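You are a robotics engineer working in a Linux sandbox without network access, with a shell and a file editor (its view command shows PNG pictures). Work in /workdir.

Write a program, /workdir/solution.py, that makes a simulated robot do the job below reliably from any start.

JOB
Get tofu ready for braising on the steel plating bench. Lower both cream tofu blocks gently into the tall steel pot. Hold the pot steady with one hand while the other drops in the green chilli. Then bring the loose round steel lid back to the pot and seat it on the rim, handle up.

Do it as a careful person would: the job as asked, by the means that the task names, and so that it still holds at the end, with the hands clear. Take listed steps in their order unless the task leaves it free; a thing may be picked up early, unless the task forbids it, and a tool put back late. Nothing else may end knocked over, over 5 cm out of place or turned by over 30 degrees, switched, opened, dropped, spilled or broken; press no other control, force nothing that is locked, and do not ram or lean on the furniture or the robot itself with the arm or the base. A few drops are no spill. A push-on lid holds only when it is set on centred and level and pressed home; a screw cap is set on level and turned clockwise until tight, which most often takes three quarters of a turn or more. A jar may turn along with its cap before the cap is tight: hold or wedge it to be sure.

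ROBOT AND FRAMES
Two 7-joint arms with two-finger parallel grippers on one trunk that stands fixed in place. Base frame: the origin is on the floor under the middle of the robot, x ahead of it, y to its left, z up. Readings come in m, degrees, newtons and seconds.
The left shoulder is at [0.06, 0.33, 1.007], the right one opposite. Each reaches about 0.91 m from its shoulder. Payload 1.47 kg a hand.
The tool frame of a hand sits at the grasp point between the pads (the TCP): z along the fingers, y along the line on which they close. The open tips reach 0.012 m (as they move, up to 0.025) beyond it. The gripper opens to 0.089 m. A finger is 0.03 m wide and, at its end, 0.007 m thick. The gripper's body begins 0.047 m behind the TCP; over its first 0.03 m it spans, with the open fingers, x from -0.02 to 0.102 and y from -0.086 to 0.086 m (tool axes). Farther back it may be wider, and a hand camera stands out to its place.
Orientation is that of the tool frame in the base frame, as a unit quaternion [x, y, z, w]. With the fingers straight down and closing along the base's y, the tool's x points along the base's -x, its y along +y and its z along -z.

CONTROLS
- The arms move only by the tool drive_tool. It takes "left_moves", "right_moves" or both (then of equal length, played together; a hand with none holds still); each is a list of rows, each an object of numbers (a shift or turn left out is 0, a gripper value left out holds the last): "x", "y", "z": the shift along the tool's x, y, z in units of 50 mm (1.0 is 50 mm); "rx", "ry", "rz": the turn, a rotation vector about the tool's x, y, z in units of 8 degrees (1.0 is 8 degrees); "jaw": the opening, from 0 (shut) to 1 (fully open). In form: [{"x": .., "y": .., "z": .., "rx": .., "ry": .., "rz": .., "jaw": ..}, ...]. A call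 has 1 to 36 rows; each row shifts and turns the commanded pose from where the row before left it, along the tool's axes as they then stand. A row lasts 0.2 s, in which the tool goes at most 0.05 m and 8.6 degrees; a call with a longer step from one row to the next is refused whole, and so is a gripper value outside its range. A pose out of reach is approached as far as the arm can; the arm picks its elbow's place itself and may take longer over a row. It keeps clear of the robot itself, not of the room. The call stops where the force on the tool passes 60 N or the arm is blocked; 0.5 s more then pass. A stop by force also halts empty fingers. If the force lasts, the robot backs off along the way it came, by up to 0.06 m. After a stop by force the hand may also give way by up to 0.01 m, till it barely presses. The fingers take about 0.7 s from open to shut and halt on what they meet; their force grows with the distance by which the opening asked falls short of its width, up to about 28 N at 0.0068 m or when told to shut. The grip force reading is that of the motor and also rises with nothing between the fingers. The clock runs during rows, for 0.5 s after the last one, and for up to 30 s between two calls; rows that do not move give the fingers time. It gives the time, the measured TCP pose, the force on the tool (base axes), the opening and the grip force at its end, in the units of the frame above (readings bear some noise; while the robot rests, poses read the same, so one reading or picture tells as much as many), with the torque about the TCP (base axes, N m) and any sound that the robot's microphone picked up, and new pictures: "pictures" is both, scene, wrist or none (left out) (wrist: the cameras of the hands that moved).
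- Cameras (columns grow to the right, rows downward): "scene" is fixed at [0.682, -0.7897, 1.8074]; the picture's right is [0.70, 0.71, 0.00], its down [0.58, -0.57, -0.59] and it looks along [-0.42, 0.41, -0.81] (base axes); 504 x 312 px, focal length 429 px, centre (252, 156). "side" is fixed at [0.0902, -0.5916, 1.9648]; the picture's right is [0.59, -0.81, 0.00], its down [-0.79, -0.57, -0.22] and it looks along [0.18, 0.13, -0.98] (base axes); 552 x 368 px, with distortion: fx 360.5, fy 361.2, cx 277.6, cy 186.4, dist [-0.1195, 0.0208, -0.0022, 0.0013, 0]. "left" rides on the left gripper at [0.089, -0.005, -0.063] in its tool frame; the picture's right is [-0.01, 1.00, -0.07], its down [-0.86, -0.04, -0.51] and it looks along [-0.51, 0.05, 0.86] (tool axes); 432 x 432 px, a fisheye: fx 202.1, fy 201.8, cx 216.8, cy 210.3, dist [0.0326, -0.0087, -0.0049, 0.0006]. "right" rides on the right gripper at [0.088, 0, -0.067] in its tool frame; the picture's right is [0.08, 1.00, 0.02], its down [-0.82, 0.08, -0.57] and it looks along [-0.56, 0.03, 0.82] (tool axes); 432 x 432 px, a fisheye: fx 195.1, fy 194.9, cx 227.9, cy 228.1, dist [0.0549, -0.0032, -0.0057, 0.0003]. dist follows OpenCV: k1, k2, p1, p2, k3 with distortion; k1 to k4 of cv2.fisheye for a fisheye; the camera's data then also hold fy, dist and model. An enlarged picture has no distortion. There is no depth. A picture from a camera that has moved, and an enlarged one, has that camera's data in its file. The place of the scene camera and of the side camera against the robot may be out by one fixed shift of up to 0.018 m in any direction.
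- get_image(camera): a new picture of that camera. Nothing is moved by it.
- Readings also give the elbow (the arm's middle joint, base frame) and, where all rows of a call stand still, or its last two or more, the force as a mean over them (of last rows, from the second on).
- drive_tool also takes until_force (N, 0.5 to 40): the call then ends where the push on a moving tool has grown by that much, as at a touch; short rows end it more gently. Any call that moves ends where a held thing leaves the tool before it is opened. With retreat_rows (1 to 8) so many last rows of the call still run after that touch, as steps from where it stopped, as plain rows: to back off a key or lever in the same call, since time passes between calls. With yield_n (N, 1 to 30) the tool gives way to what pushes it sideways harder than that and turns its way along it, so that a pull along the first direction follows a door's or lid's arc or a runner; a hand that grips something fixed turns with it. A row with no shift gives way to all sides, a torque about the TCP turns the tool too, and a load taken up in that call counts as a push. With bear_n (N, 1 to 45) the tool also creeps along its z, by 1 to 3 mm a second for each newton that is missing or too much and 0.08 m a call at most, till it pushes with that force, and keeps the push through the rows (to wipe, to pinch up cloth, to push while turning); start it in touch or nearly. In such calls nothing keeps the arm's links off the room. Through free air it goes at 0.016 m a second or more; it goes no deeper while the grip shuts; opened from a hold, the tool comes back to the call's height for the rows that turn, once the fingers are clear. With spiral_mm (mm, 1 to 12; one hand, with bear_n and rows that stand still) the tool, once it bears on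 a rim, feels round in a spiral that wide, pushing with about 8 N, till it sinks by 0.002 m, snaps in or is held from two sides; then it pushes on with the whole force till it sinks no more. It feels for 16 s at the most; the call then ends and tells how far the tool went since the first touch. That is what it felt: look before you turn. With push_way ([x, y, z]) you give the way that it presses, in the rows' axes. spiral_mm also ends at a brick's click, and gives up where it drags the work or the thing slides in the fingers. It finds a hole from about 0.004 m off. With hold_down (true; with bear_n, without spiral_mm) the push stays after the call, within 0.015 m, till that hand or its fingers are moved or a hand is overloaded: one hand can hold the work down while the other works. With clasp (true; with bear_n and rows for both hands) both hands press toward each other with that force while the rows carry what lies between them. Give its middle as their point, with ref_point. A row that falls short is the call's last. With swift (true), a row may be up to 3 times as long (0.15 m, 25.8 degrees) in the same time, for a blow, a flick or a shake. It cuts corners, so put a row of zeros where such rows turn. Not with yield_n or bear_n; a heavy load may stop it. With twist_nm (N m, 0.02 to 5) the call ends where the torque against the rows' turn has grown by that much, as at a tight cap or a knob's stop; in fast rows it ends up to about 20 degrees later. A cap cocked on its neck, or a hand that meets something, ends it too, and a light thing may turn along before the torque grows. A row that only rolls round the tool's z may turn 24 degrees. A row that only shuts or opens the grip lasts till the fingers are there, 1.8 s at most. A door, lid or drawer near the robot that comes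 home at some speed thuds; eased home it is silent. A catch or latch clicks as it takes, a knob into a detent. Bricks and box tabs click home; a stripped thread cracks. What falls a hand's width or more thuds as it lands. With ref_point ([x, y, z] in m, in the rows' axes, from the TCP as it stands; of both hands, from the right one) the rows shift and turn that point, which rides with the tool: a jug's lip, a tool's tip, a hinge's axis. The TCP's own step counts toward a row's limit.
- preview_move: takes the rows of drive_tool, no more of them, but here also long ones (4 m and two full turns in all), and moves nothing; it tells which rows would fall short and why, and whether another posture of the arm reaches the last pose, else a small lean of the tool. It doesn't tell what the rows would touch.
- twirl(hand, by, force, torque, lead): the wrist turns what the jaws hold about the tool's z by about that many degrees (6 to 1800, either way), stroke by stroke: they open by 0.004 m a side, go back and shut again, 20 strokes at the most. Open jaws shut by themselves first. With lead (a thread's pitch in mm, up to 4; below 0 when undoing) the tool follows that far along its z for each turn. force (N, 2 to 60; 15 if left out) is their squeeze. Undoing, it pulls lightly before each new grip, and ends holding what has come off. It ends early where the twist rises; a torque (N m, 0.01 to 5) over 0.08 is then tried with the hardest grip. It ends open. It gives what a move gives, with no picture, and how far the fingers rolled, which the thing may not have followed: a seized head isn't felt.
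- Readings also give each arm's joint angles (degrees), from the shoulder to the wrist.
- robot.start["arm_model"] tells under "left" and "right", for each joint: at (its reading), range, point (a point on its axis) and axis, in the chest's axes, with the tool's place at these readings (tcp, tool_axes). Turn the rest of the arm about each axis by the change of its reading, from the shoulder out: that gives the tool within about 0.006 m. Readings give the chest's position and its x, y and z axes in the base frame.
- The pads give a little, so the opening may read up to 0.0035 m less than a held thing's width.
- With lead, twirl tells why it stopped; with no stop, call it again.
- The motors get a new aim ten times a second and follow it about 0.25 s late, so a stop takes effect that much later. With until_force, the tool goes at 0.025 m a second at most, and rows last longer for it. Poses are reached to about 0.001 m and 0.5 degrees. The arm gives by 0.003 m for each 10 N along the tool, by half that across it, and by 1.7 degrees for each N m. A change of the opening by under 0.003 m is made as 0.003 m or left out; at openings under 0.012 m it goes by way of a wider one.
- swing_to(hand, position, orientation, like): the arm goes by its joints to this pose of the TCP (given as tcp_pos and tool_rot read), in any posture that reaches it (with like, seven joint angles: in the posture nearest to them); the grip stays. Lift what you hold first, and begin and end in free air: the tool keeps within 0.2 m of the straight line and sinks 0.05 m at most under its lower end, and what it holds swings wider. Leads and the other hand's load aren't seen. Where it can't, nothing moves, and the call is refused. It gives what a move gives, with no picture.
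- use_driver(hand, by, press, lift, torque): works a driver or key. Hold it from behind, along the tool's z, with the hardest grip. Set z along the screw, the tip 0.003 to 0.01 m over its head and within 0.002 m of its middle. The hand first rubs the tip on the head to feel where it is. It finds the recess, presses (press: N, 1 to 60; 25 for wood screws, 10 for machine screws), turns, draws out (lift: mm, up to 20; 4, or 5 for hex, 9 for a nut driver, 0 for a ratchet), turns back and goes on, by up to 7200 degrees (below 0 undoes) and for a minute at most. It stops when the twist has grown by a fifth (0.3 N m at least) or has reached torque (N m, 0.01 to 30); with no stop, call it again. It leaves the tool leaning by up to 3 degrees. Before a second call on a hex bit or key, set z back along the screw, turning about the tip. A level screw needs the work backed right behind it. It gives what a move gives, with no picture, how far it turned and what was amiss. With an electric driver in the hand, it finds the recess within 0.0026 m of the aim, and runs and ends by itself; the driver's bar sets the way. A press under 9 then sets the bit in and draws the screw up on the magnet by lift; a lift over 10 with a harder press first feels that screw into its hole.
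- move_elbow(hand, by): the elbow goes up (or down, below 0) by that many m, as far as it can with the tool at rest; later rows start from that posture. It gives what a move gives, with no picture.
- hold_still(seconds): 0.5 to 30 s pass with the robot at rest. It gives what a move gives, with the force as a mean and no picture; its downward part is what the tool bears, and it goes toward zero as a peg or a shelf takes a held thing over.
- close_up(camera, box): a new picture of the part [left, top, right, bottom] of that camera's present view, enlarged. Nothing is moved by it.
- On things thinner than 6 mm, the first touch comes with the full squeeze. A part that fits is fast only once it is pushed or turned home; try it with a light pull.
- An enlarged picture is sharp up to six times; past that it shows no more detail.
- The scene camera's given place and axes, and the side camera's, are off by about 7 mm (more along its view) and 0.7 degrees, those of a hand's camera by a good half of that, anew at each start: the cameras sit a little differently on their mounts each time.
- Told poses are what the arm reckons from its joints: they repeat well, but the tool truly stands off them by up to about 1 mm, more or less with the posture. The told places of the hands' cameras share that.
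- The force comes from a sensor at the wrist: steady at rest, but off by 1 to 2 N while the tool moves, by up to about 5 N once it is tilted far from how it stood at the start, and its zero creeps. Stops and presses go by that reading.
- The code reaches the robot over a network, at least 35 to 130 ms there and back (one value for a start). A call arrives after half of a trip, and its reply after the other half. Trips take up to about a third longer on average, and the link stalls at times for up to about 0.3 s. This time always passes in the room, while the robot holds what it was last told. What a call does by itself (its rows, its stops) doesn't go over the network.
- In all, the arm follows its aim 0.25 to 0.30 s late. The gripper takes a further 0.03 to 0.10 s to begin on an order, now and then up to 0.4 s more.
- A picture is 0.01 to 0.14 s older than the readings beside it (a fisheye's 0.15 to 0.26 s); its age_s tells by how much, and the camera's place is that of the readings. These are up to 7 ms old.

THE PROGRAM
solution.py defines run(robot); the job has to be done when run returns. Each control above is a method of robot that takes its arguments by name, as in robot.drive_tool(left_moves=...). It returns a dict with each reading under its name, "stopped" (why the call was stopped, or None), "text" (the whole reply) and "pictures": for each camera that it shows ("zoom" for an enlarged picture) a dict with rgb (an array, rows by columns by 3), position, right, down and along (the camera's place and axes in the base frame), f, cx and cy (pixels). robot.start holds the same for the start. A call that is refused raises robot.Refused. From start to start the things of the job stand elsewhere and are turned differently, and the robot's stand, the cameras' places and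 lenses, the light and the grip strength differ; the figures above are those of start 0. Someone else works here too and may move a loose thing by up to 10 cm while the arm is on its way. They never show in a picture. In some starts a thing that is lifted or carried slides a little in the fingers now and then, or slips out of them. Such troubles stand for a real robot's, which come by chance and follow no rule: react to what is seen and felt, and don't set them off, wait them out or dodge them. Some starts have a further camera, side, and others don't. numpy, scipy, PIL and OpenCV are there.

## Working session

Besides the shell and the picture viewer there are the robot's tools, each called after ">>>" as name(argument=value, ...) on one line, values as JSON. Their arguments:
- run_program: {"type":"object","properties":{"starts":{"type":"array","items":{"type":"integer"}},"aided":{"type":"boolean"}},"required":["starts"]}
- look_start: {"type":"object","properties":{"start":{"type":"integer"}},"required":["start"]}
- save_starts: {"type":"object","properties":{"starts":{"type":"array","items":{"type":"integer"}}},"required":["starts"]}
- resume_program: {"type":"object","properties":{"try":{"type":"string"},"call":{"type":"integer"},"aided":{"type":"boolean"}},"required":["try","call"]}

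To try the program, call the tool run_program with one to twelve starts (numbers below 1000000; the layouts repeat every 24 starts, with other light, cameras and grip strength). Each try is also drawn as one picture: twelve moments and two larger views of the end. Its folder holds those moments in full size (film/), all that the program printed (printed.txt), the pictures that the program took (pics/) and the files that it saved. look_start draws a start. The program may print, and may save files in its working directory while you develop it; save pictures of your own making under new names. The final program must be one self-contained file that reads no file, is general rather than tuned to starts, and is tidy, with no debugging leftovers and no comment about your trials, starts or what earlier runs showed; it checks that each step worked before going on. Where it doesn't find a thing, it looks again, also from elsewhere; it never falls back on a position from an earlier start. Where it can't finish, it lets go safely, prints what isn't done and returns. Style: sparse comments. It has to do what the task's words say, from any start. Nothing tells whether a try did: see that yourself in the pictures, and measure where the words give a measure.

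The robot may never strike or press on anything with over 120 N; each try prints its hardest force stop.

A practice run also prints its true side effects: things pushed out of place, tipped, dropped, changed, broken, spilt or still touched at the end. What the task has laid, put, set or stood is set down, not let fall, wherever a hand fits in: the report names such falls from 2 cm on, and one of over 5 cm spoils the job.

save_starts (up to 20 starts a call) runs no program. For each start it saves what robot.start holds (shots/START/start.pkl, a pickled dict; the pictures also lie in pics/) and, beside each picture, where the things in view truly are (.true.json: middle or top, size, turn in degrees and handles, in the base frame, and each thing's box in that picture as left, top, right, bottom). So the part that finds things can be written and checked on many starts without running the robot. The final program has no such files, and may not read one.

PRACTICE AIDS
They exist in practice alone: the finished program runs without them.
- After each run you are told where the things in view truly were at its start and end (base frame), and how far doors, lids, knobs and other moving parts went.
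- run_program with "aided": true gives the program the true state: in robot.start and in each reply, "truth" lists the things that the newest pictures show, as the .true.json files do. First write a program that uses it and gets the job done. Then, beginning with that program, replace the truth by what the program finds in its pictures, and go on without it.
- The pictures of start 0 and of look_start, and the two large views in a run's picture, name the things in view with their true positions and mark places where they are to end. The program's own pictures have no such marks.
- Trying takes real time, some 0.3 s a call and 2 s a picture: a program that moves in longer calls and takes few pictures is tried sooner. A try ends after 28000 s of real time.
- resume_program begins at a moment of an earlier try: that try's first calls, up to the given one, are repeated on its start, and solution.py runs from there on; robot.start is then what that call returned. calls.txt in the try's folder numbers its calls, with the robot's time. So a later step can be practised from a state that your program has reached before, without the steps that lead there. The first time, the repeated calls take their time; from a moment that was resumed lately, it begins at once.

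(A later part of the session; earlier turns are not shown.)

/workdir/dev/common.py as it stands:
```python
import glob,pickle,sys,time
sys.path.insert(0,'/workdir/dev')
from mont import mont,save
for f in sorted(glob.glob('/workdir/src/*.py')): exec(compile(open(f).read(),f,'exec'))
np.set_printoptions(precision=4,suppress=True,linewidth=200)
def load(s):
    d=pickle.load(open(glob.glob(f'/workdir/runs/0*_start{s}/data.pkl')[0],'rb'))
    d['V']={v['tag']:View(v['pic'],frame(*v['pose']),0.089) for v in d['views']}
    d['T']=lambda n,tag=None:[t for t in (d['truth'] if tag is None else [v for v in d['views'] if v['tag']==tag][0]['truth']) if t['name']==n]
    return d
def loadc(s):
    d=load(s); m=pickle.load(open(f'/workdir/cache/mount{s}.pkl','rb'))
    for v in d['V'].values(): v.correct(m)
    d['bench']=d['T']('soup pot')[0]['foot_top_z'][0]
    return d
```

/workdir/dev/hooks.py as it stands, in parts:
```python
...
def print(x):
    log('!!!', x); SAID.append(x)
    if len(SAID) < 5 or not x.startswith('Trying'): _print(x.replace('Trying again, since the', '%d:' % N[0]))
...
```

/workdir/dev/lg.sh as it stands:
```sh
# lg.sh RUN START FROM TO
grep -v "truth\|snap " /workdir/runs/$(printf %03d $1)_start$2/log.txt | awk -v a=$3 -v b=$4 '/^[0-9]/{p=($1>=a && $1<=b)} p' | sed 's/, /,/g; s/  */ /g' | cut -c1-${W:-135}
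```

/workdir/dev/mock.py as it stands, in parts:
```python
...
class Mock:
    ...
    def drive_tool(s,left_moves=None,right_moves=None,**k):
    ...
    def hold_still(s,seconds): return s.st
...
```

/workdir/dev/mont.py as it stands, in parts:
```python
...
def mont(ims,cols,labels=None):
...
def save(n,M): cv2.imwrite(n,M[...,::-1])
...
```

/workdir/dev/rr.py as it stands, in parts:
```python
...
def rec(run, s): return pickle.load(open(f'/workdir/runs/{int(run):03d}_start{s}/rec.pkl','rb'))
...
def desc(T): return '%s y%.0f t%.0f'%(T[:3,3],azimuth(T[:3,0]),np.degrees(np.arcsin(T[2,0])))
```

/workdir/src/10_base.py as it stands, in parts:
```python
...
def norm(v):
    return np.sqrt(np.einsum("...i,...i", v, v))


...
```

View /workdir/v/a.png

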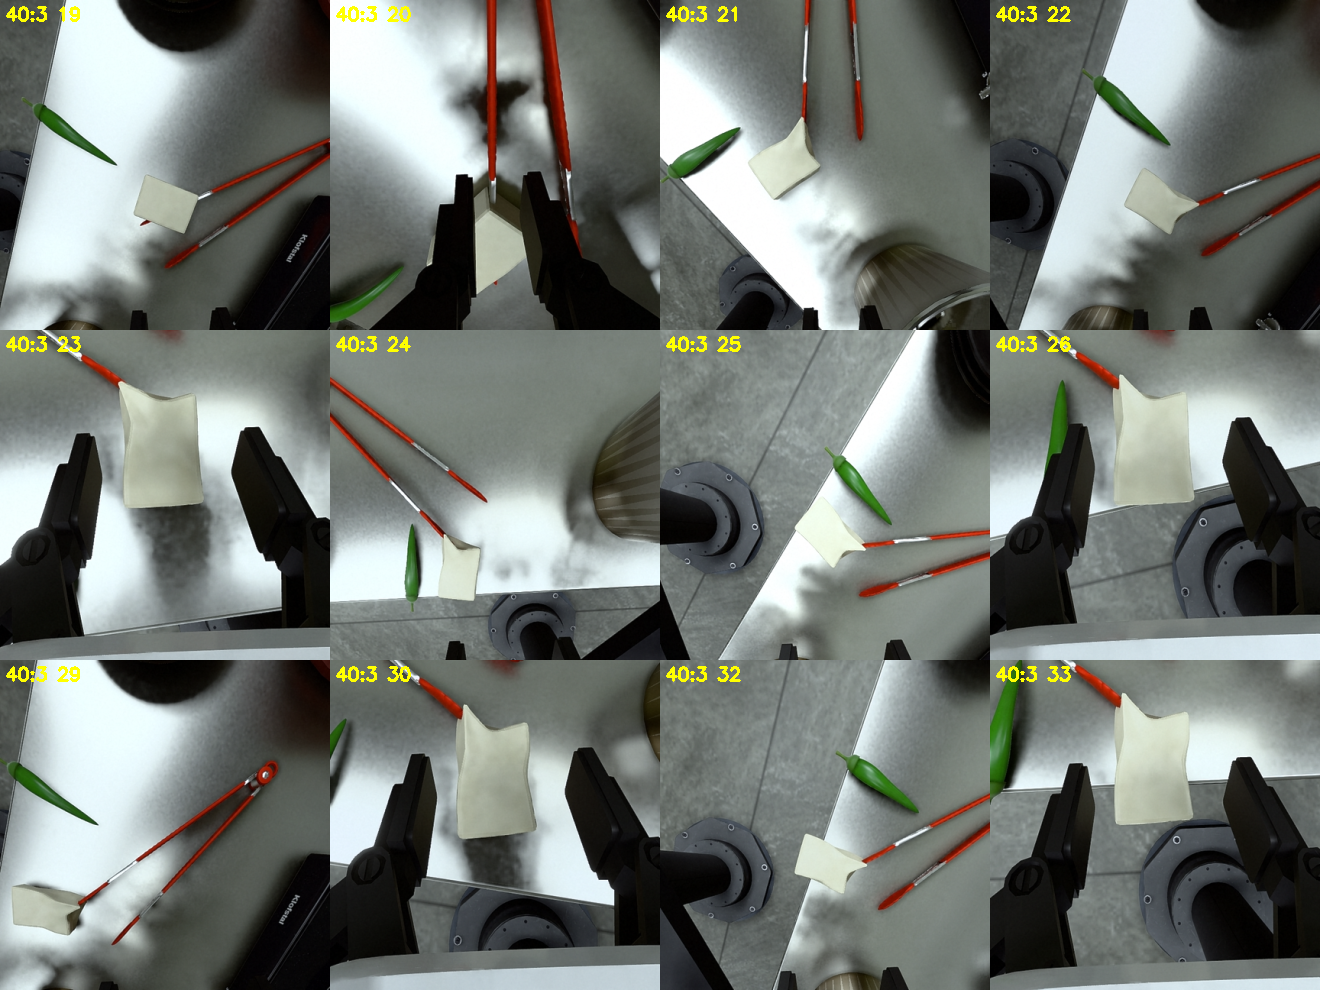

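```bash
cd /workdir; F='s/ q\[[^]]*\]//'; (bash dev/lg.sh 40 0 95 102; echo; bash dev/lg.sh 40 10 60 67; echo; bash dev/lg.sh 40 2 178 188; echo;  bash dev/lg.sh 40 10 205 230 ) | grep -v "^ fi" | sed "$F" | cut -c1-120
```

```text
98 210s lower/pick/move r[0.6746,-0.2019,0.9269] F[-0.2,-0.2,0.2] g43.7/0.1 
99 212s lower/pick/feel/move r[0.6746,-0.2024,0.8923] F[0.2,-0.1,0.4] g43.7/0.0 
100 214s lower/pick/jaw r[0.6744,-0.2028,0.8926] F[0.1,0.3,1.2] g21.2/13.9 
101 215s lower/lift/move r[0.6753,-0.2028,0.938] F[0.3,0.3,0.6] g24.4/0.0 the held thing left the tool
!!! Trying again,since the right hand lost what it held.
102 217s recovering/clear_hands/let_go/jaw r[0.6752,-0.2028,0.9385] F[0.0,0.0,0.5] g29.2/0.0 

62 130s rearrange/pick/move r[0.5152,-0.3769,0.8776] F[-0.2,-1.1,0.9] g61.9/0.1 
63 132s rearrange/pick/feel/move r[0.5163,-0.3758,0.8429] F[0.2,-1.4,1.3] g61.9/0.0 
64 134s rearrange/pick/jaw r[0.5162,-0.3762,0.8429] F[0.2,-1.1,2.9] g44.5/3.8 
65 136s rearrange/lift/move r[0.5153,-0.3766,0.8879] F[0.0,-1.4,-0.3] g43.9/2.1 
66 137s rearrange/set_down/travel r[0.5153,-0.3725,0.9088] F[0.0,-0.9,0.6] g43.2/0.1 the held thing left the
!!! Trying again,since the right hand lost what it held.
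67 138s recovering/clear_hands/let_go/jaw r[0.5154,-0.3723,0.9089] F[0.1,-0.7,0.5] g47.2/0.1 

179 325s pick/move r[0.5752,-0.3603,0.8884] F[-0.3,0.0,0.7] g34.4/0.1 
180 327s pick/feel/move r[0.5762,-0.361,0.8545] F[0.2,0.0,0.3] g34.4/0.0 
181 329s pick/jaw r[0.5762,-0.3611,0.8548] F[0.1,0.0,0.4] g19.3/0.0 
182 330s pick/jaw r[0.5768,-0.3609,0.8543] F[0.2,0.0,0.4] g18.4/0.0 
183 332s pick/jaw r[0.5768,-0.3608,0.8543] F[0.2,-0.1,0.3] g18.4/0.1 
184 333s pick/jaw r[0.5768,-0.3608,0.8543] F[0.3,0.0,0.3] g17.6/0.4 
185 334s pick/jaw r[0.5768,-0.3608,0.8543] F[0.3,0.0,0.4] g17.6/1.5 
186 336s pick/jaw r[0.5768,-0.3608,0.8543] F[0.3,0.1,0.3] g17.3/8.9 
187 338s lift/move r[0.5764,-0.3603,0.8913] F[0.0,0.3,0.6] g16.4/0.1 the held thing left the tool
!!! Trying again,since the right hand lost what it held.
188 338s recovering/clear_hands/let_go/jaw r[0.5765,-0.3606,0.8915] F[0.2,0.2,0.4] g20.3/0.2 

206 366s pick/move r[0.5035,-0.4373,0.8843] F[-0.3,-1.0,0.0] g34.4/0.1 
207 369s pick/feel/move r[0.5025,-0.4381,0.8496] F[-0.5,-1.0,1.1] g34.4/0.0 
208 370s pick/jaw r[0.5033,-0.4386,0.85] F[-0.4,-1.0,0.9] g19.6/0.1 
209 372s pick/jaw r[0.5032,-0.4386,0.85] F[-0.4,-1.2,0.7] g18.4/0.2 
210 373s pick/jaw r[0.5032,-0.4386,0.85] F[-0.4,-1.1,0.9] g18.4/0.1 
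211 375s pick/jaw r[0.5032,-0.4386,0.85] F[-0.2,-1.1,0.8] g17.6/0.0 
212 376s pick/jaw r[0.5032,-0.4386,0.85] F[-0.4,-1.1,0.7] g17.6/0.1 
213 377s pick/jaw r[0.5032,-0.4386,0.85] F[-0.3,-1.1,0.8] g16.4/0.0 
214 378s pick/jaw r[0.5032,-0.4386,0.85] F[-0.4,-1.1,0.8] g15.7/0.1 
215 380s pick/jaw r[0.5032,-0.4387,0.85] F[-0.1,-1.2,0.8] g15.7/0.0 
216 381s pick/jaw r[0.5032,-0.4386,0.85] F[-0.3,-1.2,0.7] g14.4/0.1 
217 383s pick/jaw r[0.5032,-0.4386,0.85] F[-0.5,-1.0,0.8] g14.4/0.0 
218 384s pick/jaw r[0.5032,-0.4386,0.85] F[-0.3,-1.0,0.8] g13.7/0.1 
219 385s pick/jaw r[0.5032,-0.4386,0.85] F[-0.4,-1.0,0.7] g12.4/0.0 
220 387s pick/jaw r[0.5032,-0.4386,0.85] F[-0.3,-1.2,0.8] g12.4/0.1 
221 388s pick/jaw r[0.5032,-0.4386,0.85] F[-0.4,-0.8,0.7] g11.5/0.1 
222 390s pick/jaw r[0.5032,-0.4386,0.85] F[-0.3,-1.0,0.8] g11.5/0.1 
223 391s pick/jaw r[0.5032,-0.4386,0.85] F[-0.4,-1.0,0.7] g10.4/0.1 
224 392s pick/jaw r[0.5032,-0.4386,0.8501] F[-0.4,-0.9,1.0] g9.2/0.4 
225 394s pick/jaw r[0.5032,-0.4386,0.8501] F[-0.2,-1.1,1.1] g8.5/0.1 
226 395s pick/jaw r[0.5032,-0.4386,0.8501] F[-0.5,-1.2,0.7] g9.2/0.1 
227 397s pick/jaw r[0.5032,-0.4386,0.8501] F[-0.5,-0.9,0.7] g8.5/0.1 
228 398s pick/jaw r[0.5032,-0.4386,0.8502] F[-0.5,-1.0,0.6] g8.5/0.3 
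229 399s pick/jaw r[0.5032,-0.4386,0.8502] F[-0.4,-0.9,0.8] g33.1/0.0 
!!! Trying again,since the fingers missed the chilli.
230 400s recovering/clear_hands/let_go/jaw r[0.5032,-0.4386,0.8502] F[-0.3,-1.1,0.7] g37.3/0.0 
```

```bash
cd /workdir; F='s/ q\[[^]]*\]//'; W=200 bash dev/lg.sh 40 8 205 318 | grep -v "^ fit\|locate/look\|recovering" | sed "$F" | sed 's/ | .*//' | cut -c1-120
```

```text
206 394s pick/move r[0.5661,-0.1373,0.8836] F[-0.1,0.4,-0.4] g34.6/0.0 
207 396s pick/feel/move r[0.5661,-0.1355,0.8507] F[0.1,0.4,-0.6] g34.6/0.1 
208 398s pick/jaw r[0.5661,-0.1355,0.8507] F[0.1,0.3,-0.7] g20.5/0.1 
209 399s pick/jaw r[0.5661,-0.1356,0.8507] F[-0.1,0.4,-0.7] g19.4/0.1 
210 401s pick/jaw r[0.5661,-0.1356,0.8507] F[-0.1,0.5,-0.5] g18.2/0.0 
211 402s pick/jaw r[0.5661,-0.1355,0.8507] F[0.0,0.7,-0.9] g18.2/0.1 
212 403s pick/jaw r[0.5661,-0.1356,0.8507] F[0.1,0.4,-0.8] g17.1/0.0 
213 404s pick/jaw r[0.5661,-0.1355,0.8507] F[0.1,0.5,-0.7] g17.1/0.0 
214 405s pick/jaw r[0.5661,-0.1356,0.8507] F[0.2,0.5,-0.7] g16.0/0.0 
215 406s pick/jaw r[0.5661,-0.1356,0.8507] F[0.0,0.4,-0.6] g16.0/0.0 
216 408s pick/jaw r[0.5661,-0.1355,0.8507] F[0.0,0.6,-0.6] g15.2/0.1 
217 410s pick/jaw r[0.5661,-0.1354,0.8506] F[0.1,0.7,1.1] g14.4/0.9 
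218 411s pick/jaw r[0.566,-0.1357,0.8503] F[0.4,0.3,0.7] g14.1/1.0 
219 412s pick/jaw r[0.5659,-0.1358,0.8511] F[0.0,0.1,1.2] g12.9/3.5 
220 413s lift/move r[0.566,-0.1355,0.8786] F[-0.1,0.8,0.2] g14.1/0.0 the held thing left the tool
!!! Trying again,since the right hand lost what it held.
 find chilli [ 0.5782 -0.1332 0.82 ] y28 =1.46
227 423s pick/travel r[0.5899,-0.1272,0.9092] F[-0.1,0.2,0.1] g34.6/0.0 
231 425s pick/move r[0.5884,-0.1277,0.8825] F[-0.4,0.0,-0.1] g33.8/0.0 
232 428s pick/feel/move r[0.5892,-0.127,0.8489] F[-0.4,0.9,-0.1] g33.8/0.0 
233 429s pick/jaw r[0.5892,-0.127,0.8487] F[-0.1,0.6,-0.2] g20.5/0.0 
234 430s pick/jaw r[0.5892,-0.127,0.8487] F[0.0,0.7,0.0] g19.4/0.1 
235 432s pick/jaw r[0.5892,-0.127,0.8487] F[-0.1,0.5,0.1] g18.2/0.1 
236 433s pick/jaw r[0.5892,-0.1271,0.8487] F[0.0,0.6,-0.1] g18.2/0.0 
237 434s pick/jaw r[0.5892,-0.1271,0.8487] F[0.1,0.8,-0.1] g17.1/0.0 
238 436s pick/jaw r[0.5892,-0.127,0.8487] F[0.0,0.6,0.0] g17.1/0.0 
239 436s pick/jaw r[0.5892,-0.127,0.8487] F[0.0,0.8,0.2] g16.3/0.0 
240 438s pick/jaw r[0.5892,-0.127,0.8487] F[-0.1,0.8,0.1] g15.6/0.0 
241 439s pick/jaw r[0.5892,-0.127,0.8487] F[0.1,0.8,-0.1] g15.6/0.0 
242 441s pick/jaw r[0.5892,-0.127,0.8487] F[-0.1,0.6,0.3] g14.4/0.0 
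243 442s pick/jaw r[0.5892,-0.127,0.8487] F[0.1,0.7,0.1] g14.1/1.0 
244 444s pick/jaw r[0.5892,-0.127,0.8488] F[-0.2,0.8,0.4] g14.1/0.4 
245 446s pick/jaw r[0.5892,-0.1271,0.8487] F[-0.1,0.7,0.3] g13.7/1.5 
246 447s pick/jaw r[0.5892,-0.1271,0.8487] F[-0.1,0.7,0.3] g13.7/2.7 
247 449s lift/move r[0.589,-0.1273,0.8935] F[0.0,0.5,0.1] g13.7/2.6 
 SOUND heard: thud
!!! Trying again,since the right hand lost what it held.
 find chilli [ 0.5537 -0.1372 0.82 ] y28 =1.82
253 458s pick/travel r[0.5532,-0.1374,0.9114] F[-0.1,0.3,0.2] g33.4/0.1 
257 461s pick/move r[0.5528,-0.138,0.8872] F[-0.6,0.0,-0.2] g33.4/0.1 
258 463s pick/feel/move r[0.5536,-0.1376,0.8508] F[-0.6,-0.2,0.3] g33.4/0.1 
259 464s pick/jaw r[0.5536,-0.1376,0.851] F[-0.6,0.2,0.3] g19.8/0.1 
260 466s pick/jaw r[0.5536,-0.1376,0.8511] F[-0.7,0.0,0.2] g19.8/0.0 
261 467s pick/jaw r[0.5536,-0.1376,0.8511] F[-0.7,-0.1,0.3] g18.2/0.0 
262 468s pick/jaw r[0.5537,-0.1376,0.8511] F[-0.6,0.0,0.2] g18.2/0.1 
263 470s pick/jaw r[0.5536,-0.1376,0.8511] F[-0.7,0.0,0.3] g17.5/0.0 
264 471s pick/jaw r[0.5536,-0.1376,0.8511] F[-0.7,-0.2,0.1] g16.3/0.0 
265 472s pick/jaw r[0.5537,-0.1376,0.8511] F[-0.7,-0.1,0.2] g16.3/0.0 
266 473s pick/jaw r[0.5536,-0.1376,0.8511] F[-0.7,-0.1,0.3] g15.2/0.0 
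267 475s pick/jaw r[0.5536,-0.1376,0.8511] F[-0.6,0.1,0.2] g15.6/0.1 
268 476s pick/jaw r[0.5537,-0.1376,0.8511] F[-0.7,0.0,0.3] g14.4/0.1 
269 478s pick/jaw r[0.5537,-0.1376,0.8512] F[-0.7,0.1,0.6] g13.7/0.3 
270 479s pick/jaw r[0.5536,-0.1376,0.8511] F[-0.7,-0.1,0.3] g13.7/0.2 
271 481s pick/jaw r[0.5535,-0.1376,0.8511] F[-0.6,-0.3,0.3] g12.9/0.4 
272 482s pick/jaw r[0.5533,-0.1376,0.8515] F[0.0,-0.2,1.4] g10.3/1.2 
273 484s pick/jaw r[0.5534,-0.1374,0.8506] F[-0.8,0.0,0.2] g11.8/0.3 
274 485s pick/jaw r[0.5535,-0.1376,0.8511] F[0.1,-0.3,1.4] g10.6/1.3 
275 487s pick/jaw r[0.553,-0.1376,0.851] F[0.3,0.1,1.6] g9.9/1.1 
276 488s pick/jaw r[0.5529,-0.1374,0.851] F[-0.3,1.0,2.3] g9.1/8.0 
277 490s lift/move r[0.5529,-0.1373,0.8955] F[0.0,0.3,-0.1] g8.7/7.3 
 find pot [ 0.4531 -0.452 0.82 ] y124 =0.67
282 507s hold_pot/travel l[0.4498,-0.0859,1.1139] F[1.0,-0.7,-0.4] g30.4/0.1 
283 511s hold_pot/travel l[0.3486,-0.2962,0.9828] F[-0.4,1.7,1.0] g30.4/0.1 
287 516s hold_pot/feel/move l[0.3816,-0.3446,0.9675] F[-1.0,1.9,0.9] g30.4/0.0 
288 518s hold_pot/jaw l[0.3815,-0.345,0.9686] F[-0.5,0.9,2.9] g8.7/27.8 
289 521s drop_in/travel r[0.4653,-0.4514,1.0658] F[0.3,0.5,-0.3] g8.7/7.9 
290 525s drop_in/feel/move r[0.464,-0.451,0.9847] F[0.0,0.1,0.1] g8.4/6.9 
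291 526s drop_in/let_go/jaw r[0.4638,-0.4509,0.9848] F[0.0,0.4,0.2] g28.1/0.0 
292 528s drop_in/let_go/move r[0.4642,-0.4513,1.0602] F[0.0,0.1,-0.1] g28.1/0.0 
293 529s drop_in/withdraw/jaw l[0.3815,-0.3447,0.9675] F[-0.8,2.0,0.6] g30.4/0.1 
294 531s drop_in/withdraw/move l[0.3491,-0.2962,0.983] F[-0.3,2.1,1.2] g30.4/0.0 
295 539s drop_in/withdraw/park/travel l[0.43,0.2073,1.114] F[0.1,0.2,0.6] g30.4/0.1 
296 543s drop_in/withdraw/park/travel l[0.3325,0.3295,1.2451] F[0.0,-0.1,-0.1] g30.4/0.1 
 find pot [ 0.4521 -0.4499 0.82 ] y123 =0.66
 find lid [ 0.1458 -0.6394 0.82 ] y74 =0.87
308 558s pick/travel r[0.1463,-0.6388,0.9251] F[-0.1,-0.3,-0.1] g28.1/0.1 
312 560s pick/move r[0.1454,-0.6397,0.8989] F[0.0,0.4,0.0] g28.1/0.1 
313 562s pick/feel/move r[0.146,-0.6399,0.8635] F[0.0,0.0,0.4] g28.1/0.0 
314 564s pick/jaw r[0.1458,-0.6397,0.8632] F[-0.2,0.3,0.5] g7.6/23.0 
315 566s lift/move r[0.1455,-0.6393,0.9086] F[-0.2,0.2,0.3] g0.0/22.7 the held thing left the tool
!!! Trying again,since the right hand lost what it held.
 find lid [ 0.1465 -0.6403 0.82 ] y76 =0.85
```

```bash
cd /workdir; ls runs/040_start8; sed -n '98,101p' runs/040_start0/calls.txt | cut -c1-200; for s in 0 1 2 3 5 8 9 10 21; do echo "== $s"; grep "^[0-9]" runs/040_start$s/log.txt | grep "pick/jaw\|lift/move\|set_down/travel\|hover_over_pot/travel\|drop_in/travel" | grep -v "strip\|nudge" | sed 's/^\([0-9]*\) [0-9]*s \([a-z_]*\)\/\([a-z_]*\).* g\([0-9.\/]*\) q.*\] */\2.\3:\4 /; s/rearrange/R/; s/lower/L/; s/.pick:/j/; s/pick.jaw:/j/; s/.lift:/^/; s/lift.move:/^/; s/.set_down:/>/; s/.hover_over_pot:/>/; s/drop_in.travel:/>/; s/the held thing left the tool/LOST/' | grep -v "^j[0-9.]*/0.[0-2]" | tr -d '\n'; echo; done
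```

```text
calls.txt
film
film.png
log.txt
pics
printed.txt
rec.pkl
solution.py
98 209.6 s drive_tool
99 212.0 s drive_tool
100 213.7 s drive_tool
101 215.3 s drive_tool
== 0
Rj64.4/3.1 Rj60.7/6.8 R^60.5/5.4 R>60.5/5.0 Rj43.7/5.6 R^43.7/3.3 R>43.7/4.2 R>43.7/3.9 Lj21.2/13.9 L^24.4/0.0 LOSTLj26.5/2.9 Lj25.3/4.8 L^25.3/3.7 L>25.3/3.6 Rj42.8/5.3 R^42.8/3.6 R>42.8/4.0 Lj25.3/8.6 L^26.9/4.7 L>26.9/4.5 j13.6/0.4 j13.6/2.4 j13.6/3.4 ^13.6/3.2 >13.1/2.9 j7.6/5.6 ^7.6/5.5 
== 1
Rj44.1/4.5 R^43.5/3.2 R>43.5/3.8 Lj27.6/0.9 Lj26.1/3.7 L^25.5/3.8 L>25.5/3.6 Rj44.7/3.1 Rj43.2/4.9 R^43.2/4.6 R>43.2/4.6 Lj27.3/3.6 L^27.3/3.1 L>27.3/2.9 j17.7/0.4 j17.1/1.6 LOSTj17.1/1.9 j17.1/3.2 ^17.1/2.4 >17.1/3.0 j7.5/5.3 ^7.5/4.8 
== 2
Rj42.5/6.1 R^41.9/5.5 R>41.9/4.9 Lj26.5/3.8 L^26.5/2.9 L>26.5/3.2 Rj42.5/6.6 R^41.9/5.4 R>41.9/5.5 Lj24.5/6.4 L^24.5/6.2 L>23.9/5.9 L>23.9/5.5 j17.6/0.4 j17.6/1.5 j17.3/8.9 ^16.4/0.1 LOSTj16.7/0.6 j16.7/2.3 j16.4/1.8 j16.7/4.9 ^16.7/5.5 >16.7/5.3 j7.6/23.4 ^7.6/22.9 
== 3
Rj63.7/3.8 R^63.3/3.7 R>63.3/3.2 Rj44.8/3.6 R^44.8/3.0 R>44.8/3.0 Lj26.9/1.3 Lj25.5/3.8 L^25.2/3.4 L>25.2/3.2 Rj43.7/3.9 R^43.0/3.1 R>42.3/0.1 LOSTRj44.4/3.0 Rj43.0/3.4 Rj39.9/7.7 R^39.2/5.7 R>39.2/4.8 Rj43.7/3.5 Rj42.7/4.0 R^42.3/2.7 R>41.6/0.1 LOSTRj43.0/3.7 R^42.3/2.3 R>41.6/0.1 LOST
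== 5
Rj64.7/3.1 Rj63.6/4.0 R^63.3/3.3 R>63.3/3.4 Rj44.5/4.1 R^44.0/3.5 R>44.0/4.2 Lj26.9/3.1 Lj26.0/4.7 L^25.5/4.3 L>25.5/4.2 Rj45.1/3.8 R^44.8/3.5 R>44.8/2.9 R>44.8/3.0 Lj26.9/3.4 Lj25.5/5.1 L^25.2/5.1 L>25.2/4.3 j17.6/1.6 j17.6/1.7 j17.6/3.8 ^17.6/3.3 >17.6/3.0 j7.6/6.9 ^7.6/6.8 
== 8
Rj44.8/4.3 R^44.5/3.7 R>44.8/3.7 Lj27.0/2.8 Lj25.5/4.5 L^25.1/4.0 L>25.1/4.2 Rj44.8/4.1 R^44.8/3.4 R>44.8/4.0 Rj44.8/3.8 R^44.5/3.4 R>44.5/2.8 Lj27.0/2.8 Lj25.1/4.4 L^25.1/4.6 L>25.1/4.0 j14.4/0.9 j14.1/1.0 j12.9/3.5 ^14.1/0.0 LOSTj14.1/1.0 j14.1/0.4 j13.7/1.5 j13.7/2.7 ^13.7/2.6 j13.7/0.3 j12.9/0.4 j10.3/1.2 j11.8/0.3 j10.6/1.3 j9.9/1.1 j9.1/8.0 ^8.7/7.3 >8.7/7.9 j7.6/23.0 ^0.0/22.7 LOSTj7.6/23.2 ^7.6/22.8 
== 9
Rj44.9/4.6 R^44.6/4.2 R>44.6/3.1 R>44.6/3.6 Lj26.1/4.1 L^26.1/3.9 L>26.1/3.0 Rj44.6/4.8 R^43.9/4.1 R>43.9/4.0 Lj26.1/4.3 L^25.7/3.7 L>25.7/3.5 j17.5/0.9 j17.5/1.2 j17.2/3.6 ^17.2/3.6 >17.2/4.1 j7.6/9.4 ^7.6/9.7 
== 10
Rj44.5/3.8 R^43.9/2.1 R>43.2/0.1 LOSTRj64.1/3.7 R^63.5/3.5 R>63.5/3.1 Rj44.8/4.0 R^44.5/3.3 R>44.5/3.1 Lj26.8/3.2 Lj25.6/4.8 L^25.6/4.5 L>25.6/4.4 Rj44.8/4.4 R^44.5/3.3 R>44.5/2.9 Lj26.8/2.8 Lj25.6/4.3 L^25.2/3.8 L>25.2/3.8 L>25.2/3.8 j9.2/0.4 j8.5/0.3 j8.5/0.9 j8.5/1.3 ^7.9/1.3 >7.9/1.1 j7.6/23.9 ^7.6/23.4 
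== 21
Rj64.4/4.0 R^64.0/2.9 R>64.0/2.6 Rj44.9/3.9 R^44.9/3.2 R>44.9/2.9 Lj26.9/3.2 Lj26.1/4.4 L^25.7/3.5 L>25.7/3.6 Rj44.9/3.9 R^44.5/3.4 R>44.5/3.5 Lj26.9/3.1 Lj25.7/3.7 L^25.7/3.7 L>25.7/3.9 
```

```bash
cd /workdir
for s in 8 10 2 0; do grep "snap " runs/040_start$s/log.txt | awk '$3=="pick"{printf "%s ", $2}'; echo; done; cd dev; cat > /tmp/a.py <<'E'
from rr import *
ims=[];labs=[]
for s in (8,10,2,0):
    r=rec(40,s)
    for k,sn in enumerate(r['snaps']):
        if sn['where']=='pick' and sn['gap']>0.03:
            ims.append(cv2.resize(sn['pics'][1]['rgb'],(330,330),interpolation=cv2.INTER_AREA)); labs.append('%d %d'%(s,k))
            print(s,k,[ {kk:t[kk] for kk in t if kk not in('name','box')} for t in sn['truth'] if t['name']=='chilli'], desc(sn['tool']))
save('/workdir/v/a.png',mont(ims,4,labs))
E
PYTHONPATH=. python3 /tmp/a.py
```

```text
30 32 34 40 42 
33 35 41 
33 35 41 
32 38 Traceback (most recent call last):
  File "/tmp/a.py", line 1, in <module>
    from rr import *
  File "/workdir/dev/rr.py", line 3, in <module>
    import common, glob
  File "/workdir/dev/common.py", line 3, in <module>
    from mont import mont,save
  File "/workdir/dev/mont.py", line 1, in <module>
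    import pickle,sys,numpy as np,cv2
ModuleNotFoundError: No module named 'cv2'
```

View /workdir/v/a.png

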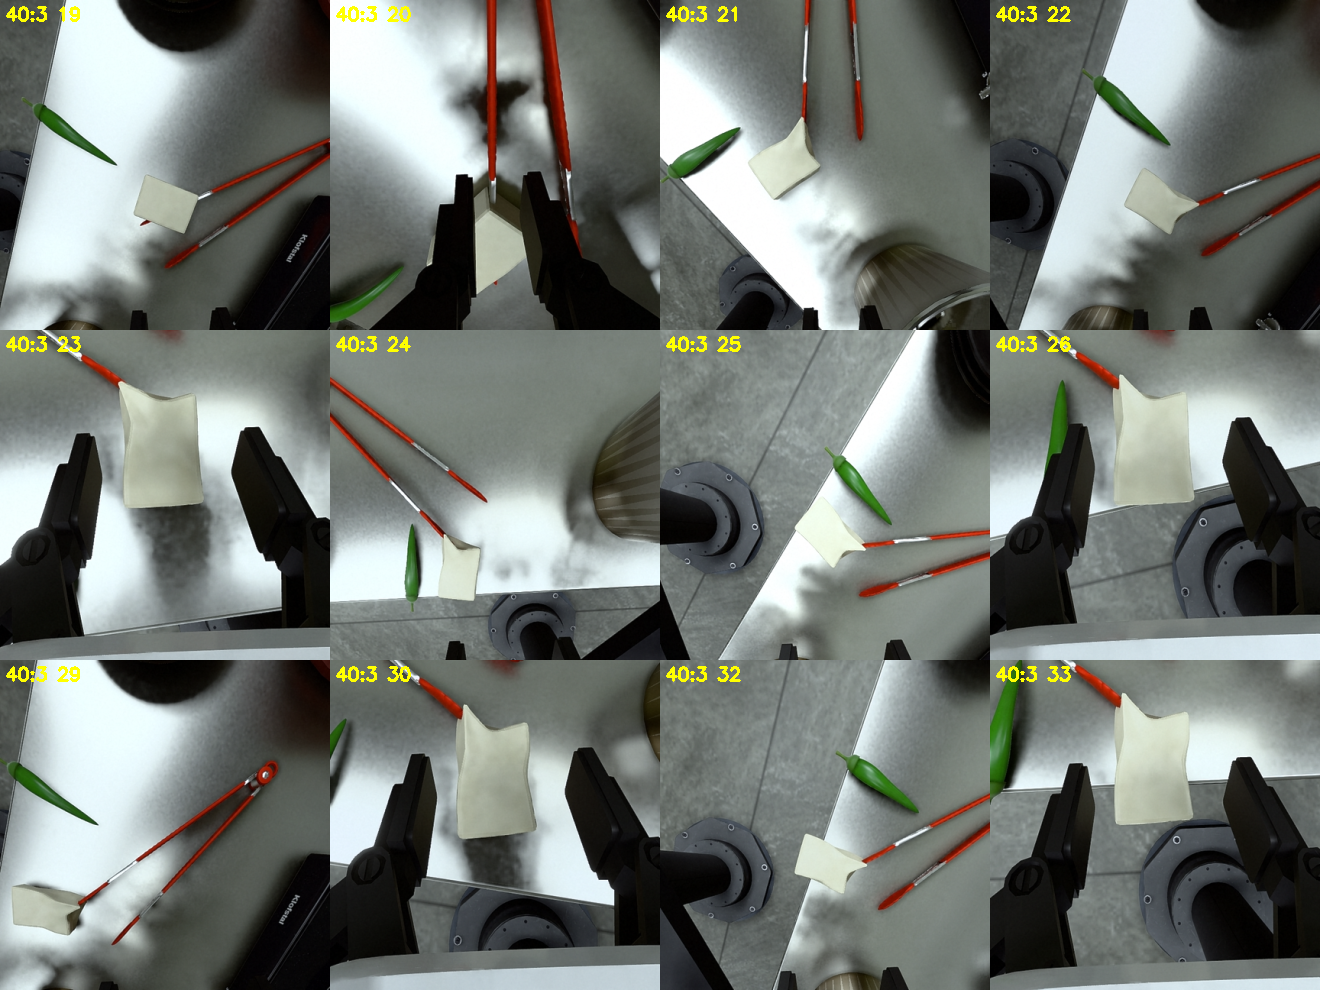

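```bash
cd /workdir/dev; cp /tmp/a.py tmp_a.py; python3 tmp_a.py | cut -c1-260
```

```text
8 30 [{'centre': [0.563, -0.14, 0.829], 'size': [0.123, 0.018, 0.02], 'yaw': 25.0, 'tilt': 136, 'foot_top_z': [0.813, 0.845]}] [ 0.565 -0.136  0.909] y27 t10
8 32 [{'centre': [0.567, -0.144, 0.827], 'size': [0.123, 0.018, 0.02], 'yaw': 29.0, 'tilt': 60, 'foot_top_z': [0.811, 0.842]}] [ 0.59  -0.127  0.909] y28 t-5
8 34 [{'centre': [0.557, -0.138, 0.828], 'size': [0.123, 0.018, 0.02], 'yaw': 26.0, 'tilt': 138, 'foot_top_z': [0.811, 0.845]}] [ 0.553 -0.137  0.911] y28 t25
10 33 [{'centre': [0.514, -0.474, 0.823], 'size': [0.123, 0.018, 0.02], 'yaw': -63.0, 'tilt': 0, 'foot_top_z': [0.813, 0.833]}] [ 0.503 -0.438  0.91 ] y-63 t40
10 35 [{'centre': [0.51, -0.477, 0.823], 'size': [0.123, 0.018, 0.02], 'yaw': -70.0, 'tilt': 0, 'foot_top_z': [0.813, 0.833]}] [ 0.503 -0.44   0.909] y-70 t40
2 33 [{'centre': [0.583, -0.355, 0.835], 'size': [0.123, 0.018, 0.02], 'yaw': -139.0, 'tilt': 0, 'foot_top_z': [0.825, 0.845]}] [ 0.576 -0.361  0.914] y39 t-5
2 35 [{'centre': [0.592, -0.367, 0.834], 'size': [0.123, 0.018, 0.02], 'yaw': -137.0, 'tilt': 136, 'foot_top_z': [0.818, 0.85]}] [ 0.579 -0.373  0.917] y43 t-5
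0 32 [{'centre': [0.56, -0.187, 0.825], 'size': [0.123, 0.018, 0.02], 'yaw': -120.0, 'tilt': 60, 'foot_top_z': [0.81, 0.841]}] [ 0.547 -0.219  0.908] y59 t10
```

View /workdir/v/a.png

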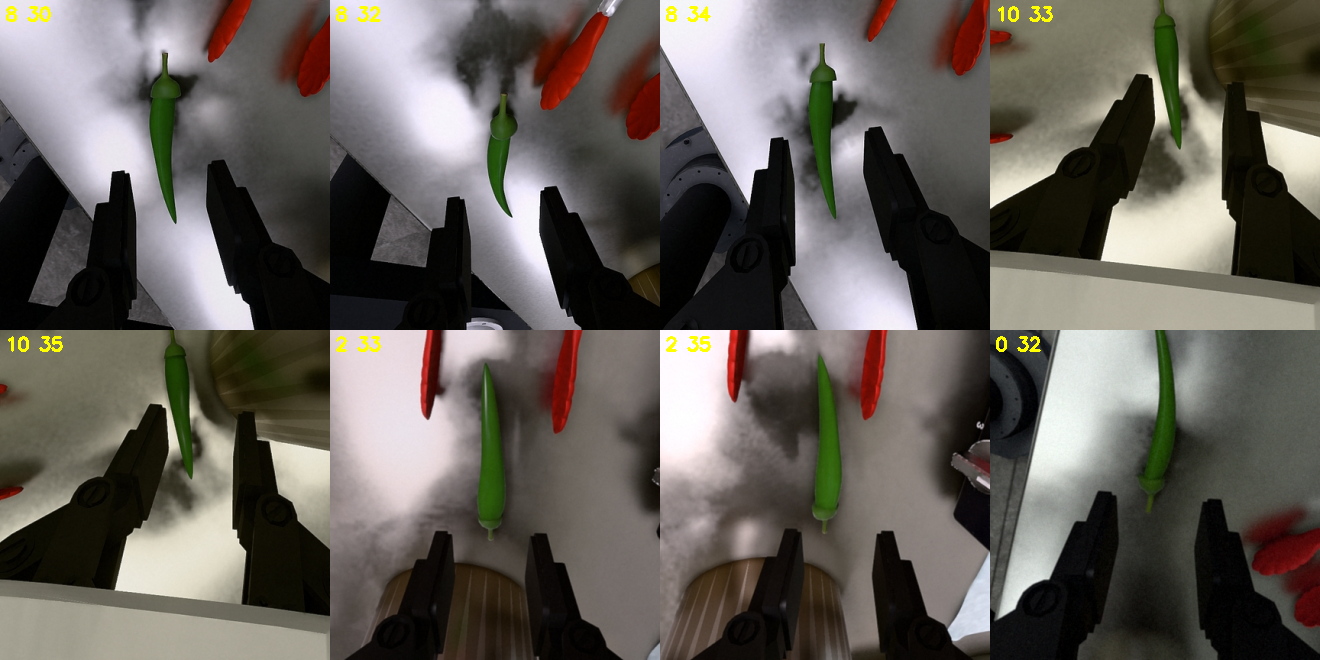

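```bash
cd /workdir; grep "^[0-9]" runs/040_start5/log.txt | grep " pick/feel/move" | cut -c1-100; cat > solution.py <<'E'
def run(robot):
    def rd(r): return '%.1f/%.1f' % (1000*r['right_finger_gap'], r['right_finger_force'])
    def jaw(*g): return robot.drive_tool(right_moves=[{'jaw': x/89} for x in g])
    g = 19.5
    while g > 14:
        out = []
        top = 0
        for i in range(4):
            t = jaw(22.5)['clock'] if i >= 2 else None
            r = jaw(22.5, g) if i < 2 else jaw(g)
            r2 = robot.drive_tool(right_moves=[{'x': 0}])
            out.append(rd(r) + '>%.1f' % r2['right_finger_force'] + (' %.1fs' % (r['clock']-t) if t else ''))
            top = max(top, r['right_finger_force'], r2['right_finger_force'])
            if top > 7: break
        print('%.1f' % g, ' | '.join(out))
        if top > 7: break
        g -= 0.3
    for i in range(3): print(rd(robot.hold_still(seconds=0.5)))
    jaw(30)
E
```

```text
210 427s pick/feel/move r[0.4458, -0.2731, 0.841] F[0.1, -0.3, -0.1] g33.6/0.1 q[10, -8, -3, 152, 5,
253 509s pick/feel/move r[0.1142, -0.6163, 0.8557] F[0.6, -0.3, -0.3] g28.0/0.1 q[-149, -66, 68, 155
```

>>> resume_program(try="040_start5", call=210)

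```text
start 5: the program ran to its end; ended at 584 s after 144 calls; force stops 0; side effects: none; picture: runs/041_start5/film.png
truly, at the start (base frame, m): tofu block middle [0.546, -0.352, 0.826]; soup pot middle [0.402, -0.486, 0.901], turned -34.0 degrees; tofu block middle [0.642, -0.262, 0.826]; chilli middle [0.44, -0.276, 0.821], turned 25.0 degrees; pot lid middle [0.114, -0.615, 0.831], turned 137.0 degrees
truly, at the end (base frame, m): tofu block middle [0.428, -0.469, 0.851]; soup pot middle [0.402, -0.486, 0.901], turned -34.0 degrees; tofu block middle [0.373, -0.502, 0.851]; chilli middle [0.44, -0.276, 0.821], turned 25.0 degrees; pot lid middle [0.114, -0.615, 0.831], turned 137.0 degrees; rice bowl middle [0.42, -0.414, 0.594], turned -162.0 degrees; induction plate heat dial middle [0.66, -0.476, 0.848], turned to 210.0 degrees (shut 210.0, open 0.0); rice bowl middle [0.42, -0.413, 0.58], turned -110.0 degrees; rice bowl middle [0.42, -0.414, 0.567], turned 46.0 degrees; tongs middle [0.754, -0.28, 0.826], turned 174.0 degrees; rice bowl middle [0.42, -0.414, 0.553], turned 6.0 degrees; side plate middle [0.605, -0.272, 0.558], turned -123.0 degrees; rice bowl middle [0.42, -0.413, 0.539], turned 21.0 degrees; rice bowl middle [0.421, -0.414, 0.525], turned 152.0 degrees; side plate middle [0.604, -0.273, 0.525], turned -65.0 degrees; sizzle board middle [0.785, -0.106, 0.609], turned -111.0 degrees
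truly, parts that move: induction plate heat dial turns from 210 (shut) to 0 (open) degrees: 210 at the start, 210 to 210 on the way, 210 at the end; microwave time dial turns from 0 (shut) to 330 (open) degrees: 0 at the start, 0 to 0 on the way, 0 at the end
19.5 19.6/0.1>0.0 | 19.3/0.1>0.1 | 19.3/0.1>0.1 0.8s | 19.3/0.1>0.2 0.8s
19.2 19.3/0.2>0.1 | 19.3/0.0>0.0 | 19.3/0.0>0.0 0.9s | 19.3/0.0>0.2 0.9s
18.9 18.8/0.1>0.0 | 18.8/0.0>0.1 | 18.8/0.1>0.0 0.9s | 18.8/0.0>0.1 1.1s
18.6 18.8/0.0>0.1 | 18.8/0.2>0.0 | 18.8/0.1>0.0 1.1s | 18.8/0.2>0.1 0.8s
18.3 18.5/0.1>0.0 | 17.6/0.1>0.1 | 17.9/0.0>0.1 0.8s | 17.9/0.1>0.0 1.1s
18.0 17.9/0.1>0.1 | 17.9/0.1>0.0 | 17.9/0.1>0.2 1.1s | 17.9/0.1>0.0 1.1s
17.7 17.9/0.0>0.0 | 17.9/0.2>0.0 | 17.9/0.1>0.1 1.1s | 17.9/0.0>0.2 0.8s
17.4 17.6/1.1>1.3 | 17.6/0.6>0.1 | 17.6/0.0>0.4 1.1s | 17.6/0.1>0.1 1.1s
17.1 17.6/1.0>1.4 | 17.6/0.6>1.1 | 17.6/1.7>1.3 1.0s | 17.6/0.5>0.4 1.1s
16.8 17.6/1.9>1.5 | 17.6/1.9>1.8 | 17.6/2.2>2.0 1.1s | 17.6/2.3>2.1 1.1s
16.5 17.6/1.1>2.0 | 17.6/2.2>1.7 | 17.6/2.1>1.9 1.1s | 17.6/1.9>2.0 1.1s
16.2 17.6/2.0>1.9 | 17.6/2.1>2.0 | 17.6/1.8>2.3 0.8s | 17.6/2.3>2.4 1.1s
15.9 17.6/2.4>2.3 | 17.6/2.9>3.0 | 17.6/3.0>3.1 1.6s | 17.6/2.1>1.8 1.6s
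15.6 17.6/3.3>3.8 | 17.6/4.6>5.1 | 17.6/5.7>5.3 1.1s | 17.6/8.0>4.7 1.0s
17.6/4.2
17.6/4.0
17.6/4.3
```

```bash
cd /workdir; cd dev; cat > tmp_a.py <<'E'
from rr import *
for s in map(int,sys.argv[2:]):
    r=rec(sys.argv[1],s); last={}
    print('==',s)
    for k,sn in enumerate(r['snaps']):
        n=0
        for t in sn['truth']:
            if t['name'] in('chilli','tofu block','soup pot','tongs','pot lid'):
                if t['name']=='tofu block':
                    if sum(u['name']=='tofu block' for u in sn['truth'])<2: continue
                    n+=1
                key=t['name'].split()[-1]+(str(n) if t['name']=='tofu block' else '')
                if key in last and (norm(np.array(t['centre'])-last[key]['centre'])>0.003 or abs(t.get('tilt',0)-last[key].get('tilt',0))>10):
                    print(k,r['snaps'][k-1]['where'],key,last[key]['centre'],'->',t['centre'],t.get('yaw',''),t.get('tilt',''))
                last[key]=t
E
mv tmp_a.py moved.py; python3 moved.py 40 0 8; cd ..; for s in 0 1 5 8; do grep "push_off/move\|push_off/jaw\|strip/move\|strip/lift" runs/040_start$s/log.txt | sed 's/ q\[[^]]*\]//; s/, /,/g' | cut -c1-110; echo; done
```

```text
== 0
12 rearrange/pick block1 [0.524, -0.366, 0.834] -> [0.5, -0.29, 0.834]  
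14 rearrange/pick block1 [0.5, -0.29, 0.834] -> [0.677, -0.192, 0.853]  
16 lower/pick block1 [0.677, -0.192, 0.853] -> [0.673, -0.207, 0.853]  
18 lower/pick block1 [0.673, -0.207, 0.853] -> [0.396, -0.43, 1.055]  
19 lower/hover_over_pot block1 [0.396, -0.43, 1.055] -> [0.396, -0.426, 0.859]  
23 strip/pick block2 [0.623, -0.277, 0.834] -> [0.674, -0.241, 0.834]  
23 strip/pick chilli [0.562, -0.183, 0.829] -> [0.56, -0.187, 0.825] -120.0 60
25 rearrange/pick block2 [0.674, -0.241, 0.834] -> [0.676, -0.193, 0.853]  
27 lower/pick block2 [0.676, -0.193, 0.853] -> [0.373, -0.493, 1.055]  
28 lower/hover_over_pot block2 [0.373, -0.493, 1.055] -> [0.371, -0.493, 0.859]  
33 pick chilli [0.56, -0.187, 0.825] -> [0.31, -0.553, 1.102] -117.0 54
35 hold_pot chilli [0.309, -0.553, 1.102] -> [0.382, -0.461, 0.833] 158.0 135
39 pick lid [0.065, -0.669, 0.839] -> [0.384, -0.46, 1.043] 80.0 0
40 seat_lid lid [0.384, -0.46, 1.043] -> [0.386, -0.46, 1.019] 80.0 0
== 8
12 rearrange/pick block1 [0.547, -0.304, 0.835] -> [0.548, -0.278, 0.854]  
14 lower/pick block1 [0.548, -0.278, 0.854] -> [0.479, -0.434, 1.058]  
15 lower/hover_over_pot block1 [0.479, -0.434, 1.058] -> [0.482, -0.438, 0.86]  
19 strip/pick block2 [0.632, -0.207, 0.836] -> [0.62, -0.291, 0.835]  
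19 strip/pick chilli [0.573, -0.16, 0.83] -> [0.563, -0.14, 0.829] 25.0 136
19 strip/pick tongs [0.764, -0.184, 0.835] -> [0.762, -0.181, 0.835] -177.0 0
21 rearrange/pick block2 [0.62, -0.291, 0.835] -> [0.57, -0.29, 0.835]  
23 rearrange/pick block2 [0.57, -0.29, 0.835] -> [0.543, -0.237, 0.854]  
25 lower/pick block2 [0.543, -0.237, 0.854] -> [0.423, -0.466, 1.057]  
26 lower/hover_over_pot block2 [0.423, -0.466, 1.057] -> [0.424, -0.47, 0.86]  
31 pick chilli [0.563, -0.14, 0.829] -> [0.567, -0.144, 0.827] 29.0 60
33 pick chilli [0.567, -0.144, 0.827] -> [0.557, -0.138, 0.828] 26.0 138
35 pick chilli [0.557, -0.138, 0.828] -> [0.311, -0.524, 1.1] 30.0 92
37 hold_pot chilli [0.312, -0.525, 1.1] -> [0.46, -0.451, 0.902] 9.0 102
43 pick lid [0.147, -0.641, 0.84] -> [0.452, -0.449, 1.048] 121.0 0
44 seat_lid lid [0.452, -0.449, 1.048] -> [0.453, -0.449, 1.02] 120.0 0
144 290s strip/lift/move r[0.7009,-0.2962,0.8929] F[-0.6,0.5,-2.0] g3.9/25.9 
146 300s strip/move r[0.5855,-0.0858,0.9029] F[1.8,0.5,-1.9] g3.9/26.6 
150 312s strip/push_off/jaw r[0.5854,-0.0858,0.9029] F[1.9,0.3,0.4] g9.9/0.1 
151 317s strip/push_off/move r[0.663,-0.1987,0.8537] F[2.5,0.9,3.0] g10.3/3.5 
152 318s strip/push_off/jaw r[0.6623,-0.198,0.8521] F[2.1,0.4,0.7] g35.7/0.0 
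155 328s strip/push_off/jaw r[0.5839,-0.0841,0.9039] F[2.3,0.5,0.2] g3.9/26.2 
159 336s strip/lift/move r[0.583,-0.0842,0.949] F[2.2,0.4,-1.1] g3.9/25.7 

111 214s strip/lift/move r[0.702,-0.2612,0.8869] F[0.1,-0.2,-2.6] g3.9/20.5 
113 224s strip/move r[0.4793,-0.1239,0.8885] F[0.2,0.0,-2.4] g3.9/20.2 
117 237s strip/push_off/jaw r[0.4794,-0.124,0.8887] F[-0.1,-0.3,0.0] g9.9/0.1 
118 243s strip/push_off/move r[0.4808,-0.2748,0.8459] F[0.4,0.9,1.7] g10.8/1.5 
119 244s strip/push_off/jaw r[0.4812,-0.2743,0.8454] F[-0.1,0.1,0.0] g35.7/0.1 
122 254s strip/push_off/jaw r[0.4794,-0.1248,0.8872] F[-1.8,-0.1,0.1] g4.5/20.0 
126 267s strip/lift/move r[0.479,-0.126,0.9319] F[0.0,0.0,-1.7] g3.9/20.3 

130 258s strip/lift/move r[0.7384,-0.2846,0.8866] F[0.0,0.1,-2.5] g3.9/19.0 
132 266s strip/move r[0.564,-0.2152,0.8959] F[-1.4,0.9,2.3] g3.9/18.6 
136 279s strip/push_off/jaw r[0.5649,-0.216,0.896] F[-0.4,-0.6,-0.3] g10.1/0.1 
137 284s strip/push_off/move r[0.5974,-0.3331,0.8419] F[-0.5,-0.5,-0.1] g10.1/0.0 
138 285s strip/push_off/jaw r[0.5975,-0.3332,0.8419] F[-0.2,-0.2,-0.3] g36.1/0.1 
140 294s strip/push_off/jaw r[0.5638,-0.2144,0.8953] F[0.6,-0.4,0.0] g3.9/18.6 
144 304s strip/lift/move r[0.5636,-0.2146,0.9404] F[0.1,-0.6,-1.7] g3.9/18.9 

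108 207s strip/lift/move r[0.7422,-0.1929,0.8942] F[-0.5,0.3,-2.5] g4.2/25.8 
110 215s strip/move r[0.613,-0.1345,0.9114] F[-0.2,0.3,-2.7] g4.2/25.9 
114 225s strip/push_off/jaw r[0.6133,-0.1345,0.9118] F[-0.5,0.7,-0.4] g9.9/0.1 
115 231s strip/push_off/move r[0.6355,-0.2558,0.8618] F[-0.3,0.6,-0.4] g9.9/0.0 
116 232s strip/push_off/jaw r[0.6355,-0.2556,0.8618] F[-0.4,0.6,-0.6] g36.1/0.0 
118 240s strip/push_off/jaw r[0.6131,-0.1324,0.9118] F[-0.8,0.4,-0.7] g4.2/26.1 
122 249s strip/lift/move r[0.6128,-0.1326,0.9563] F[-0.7,0.1,-1.8] g4.2/25.9 
```

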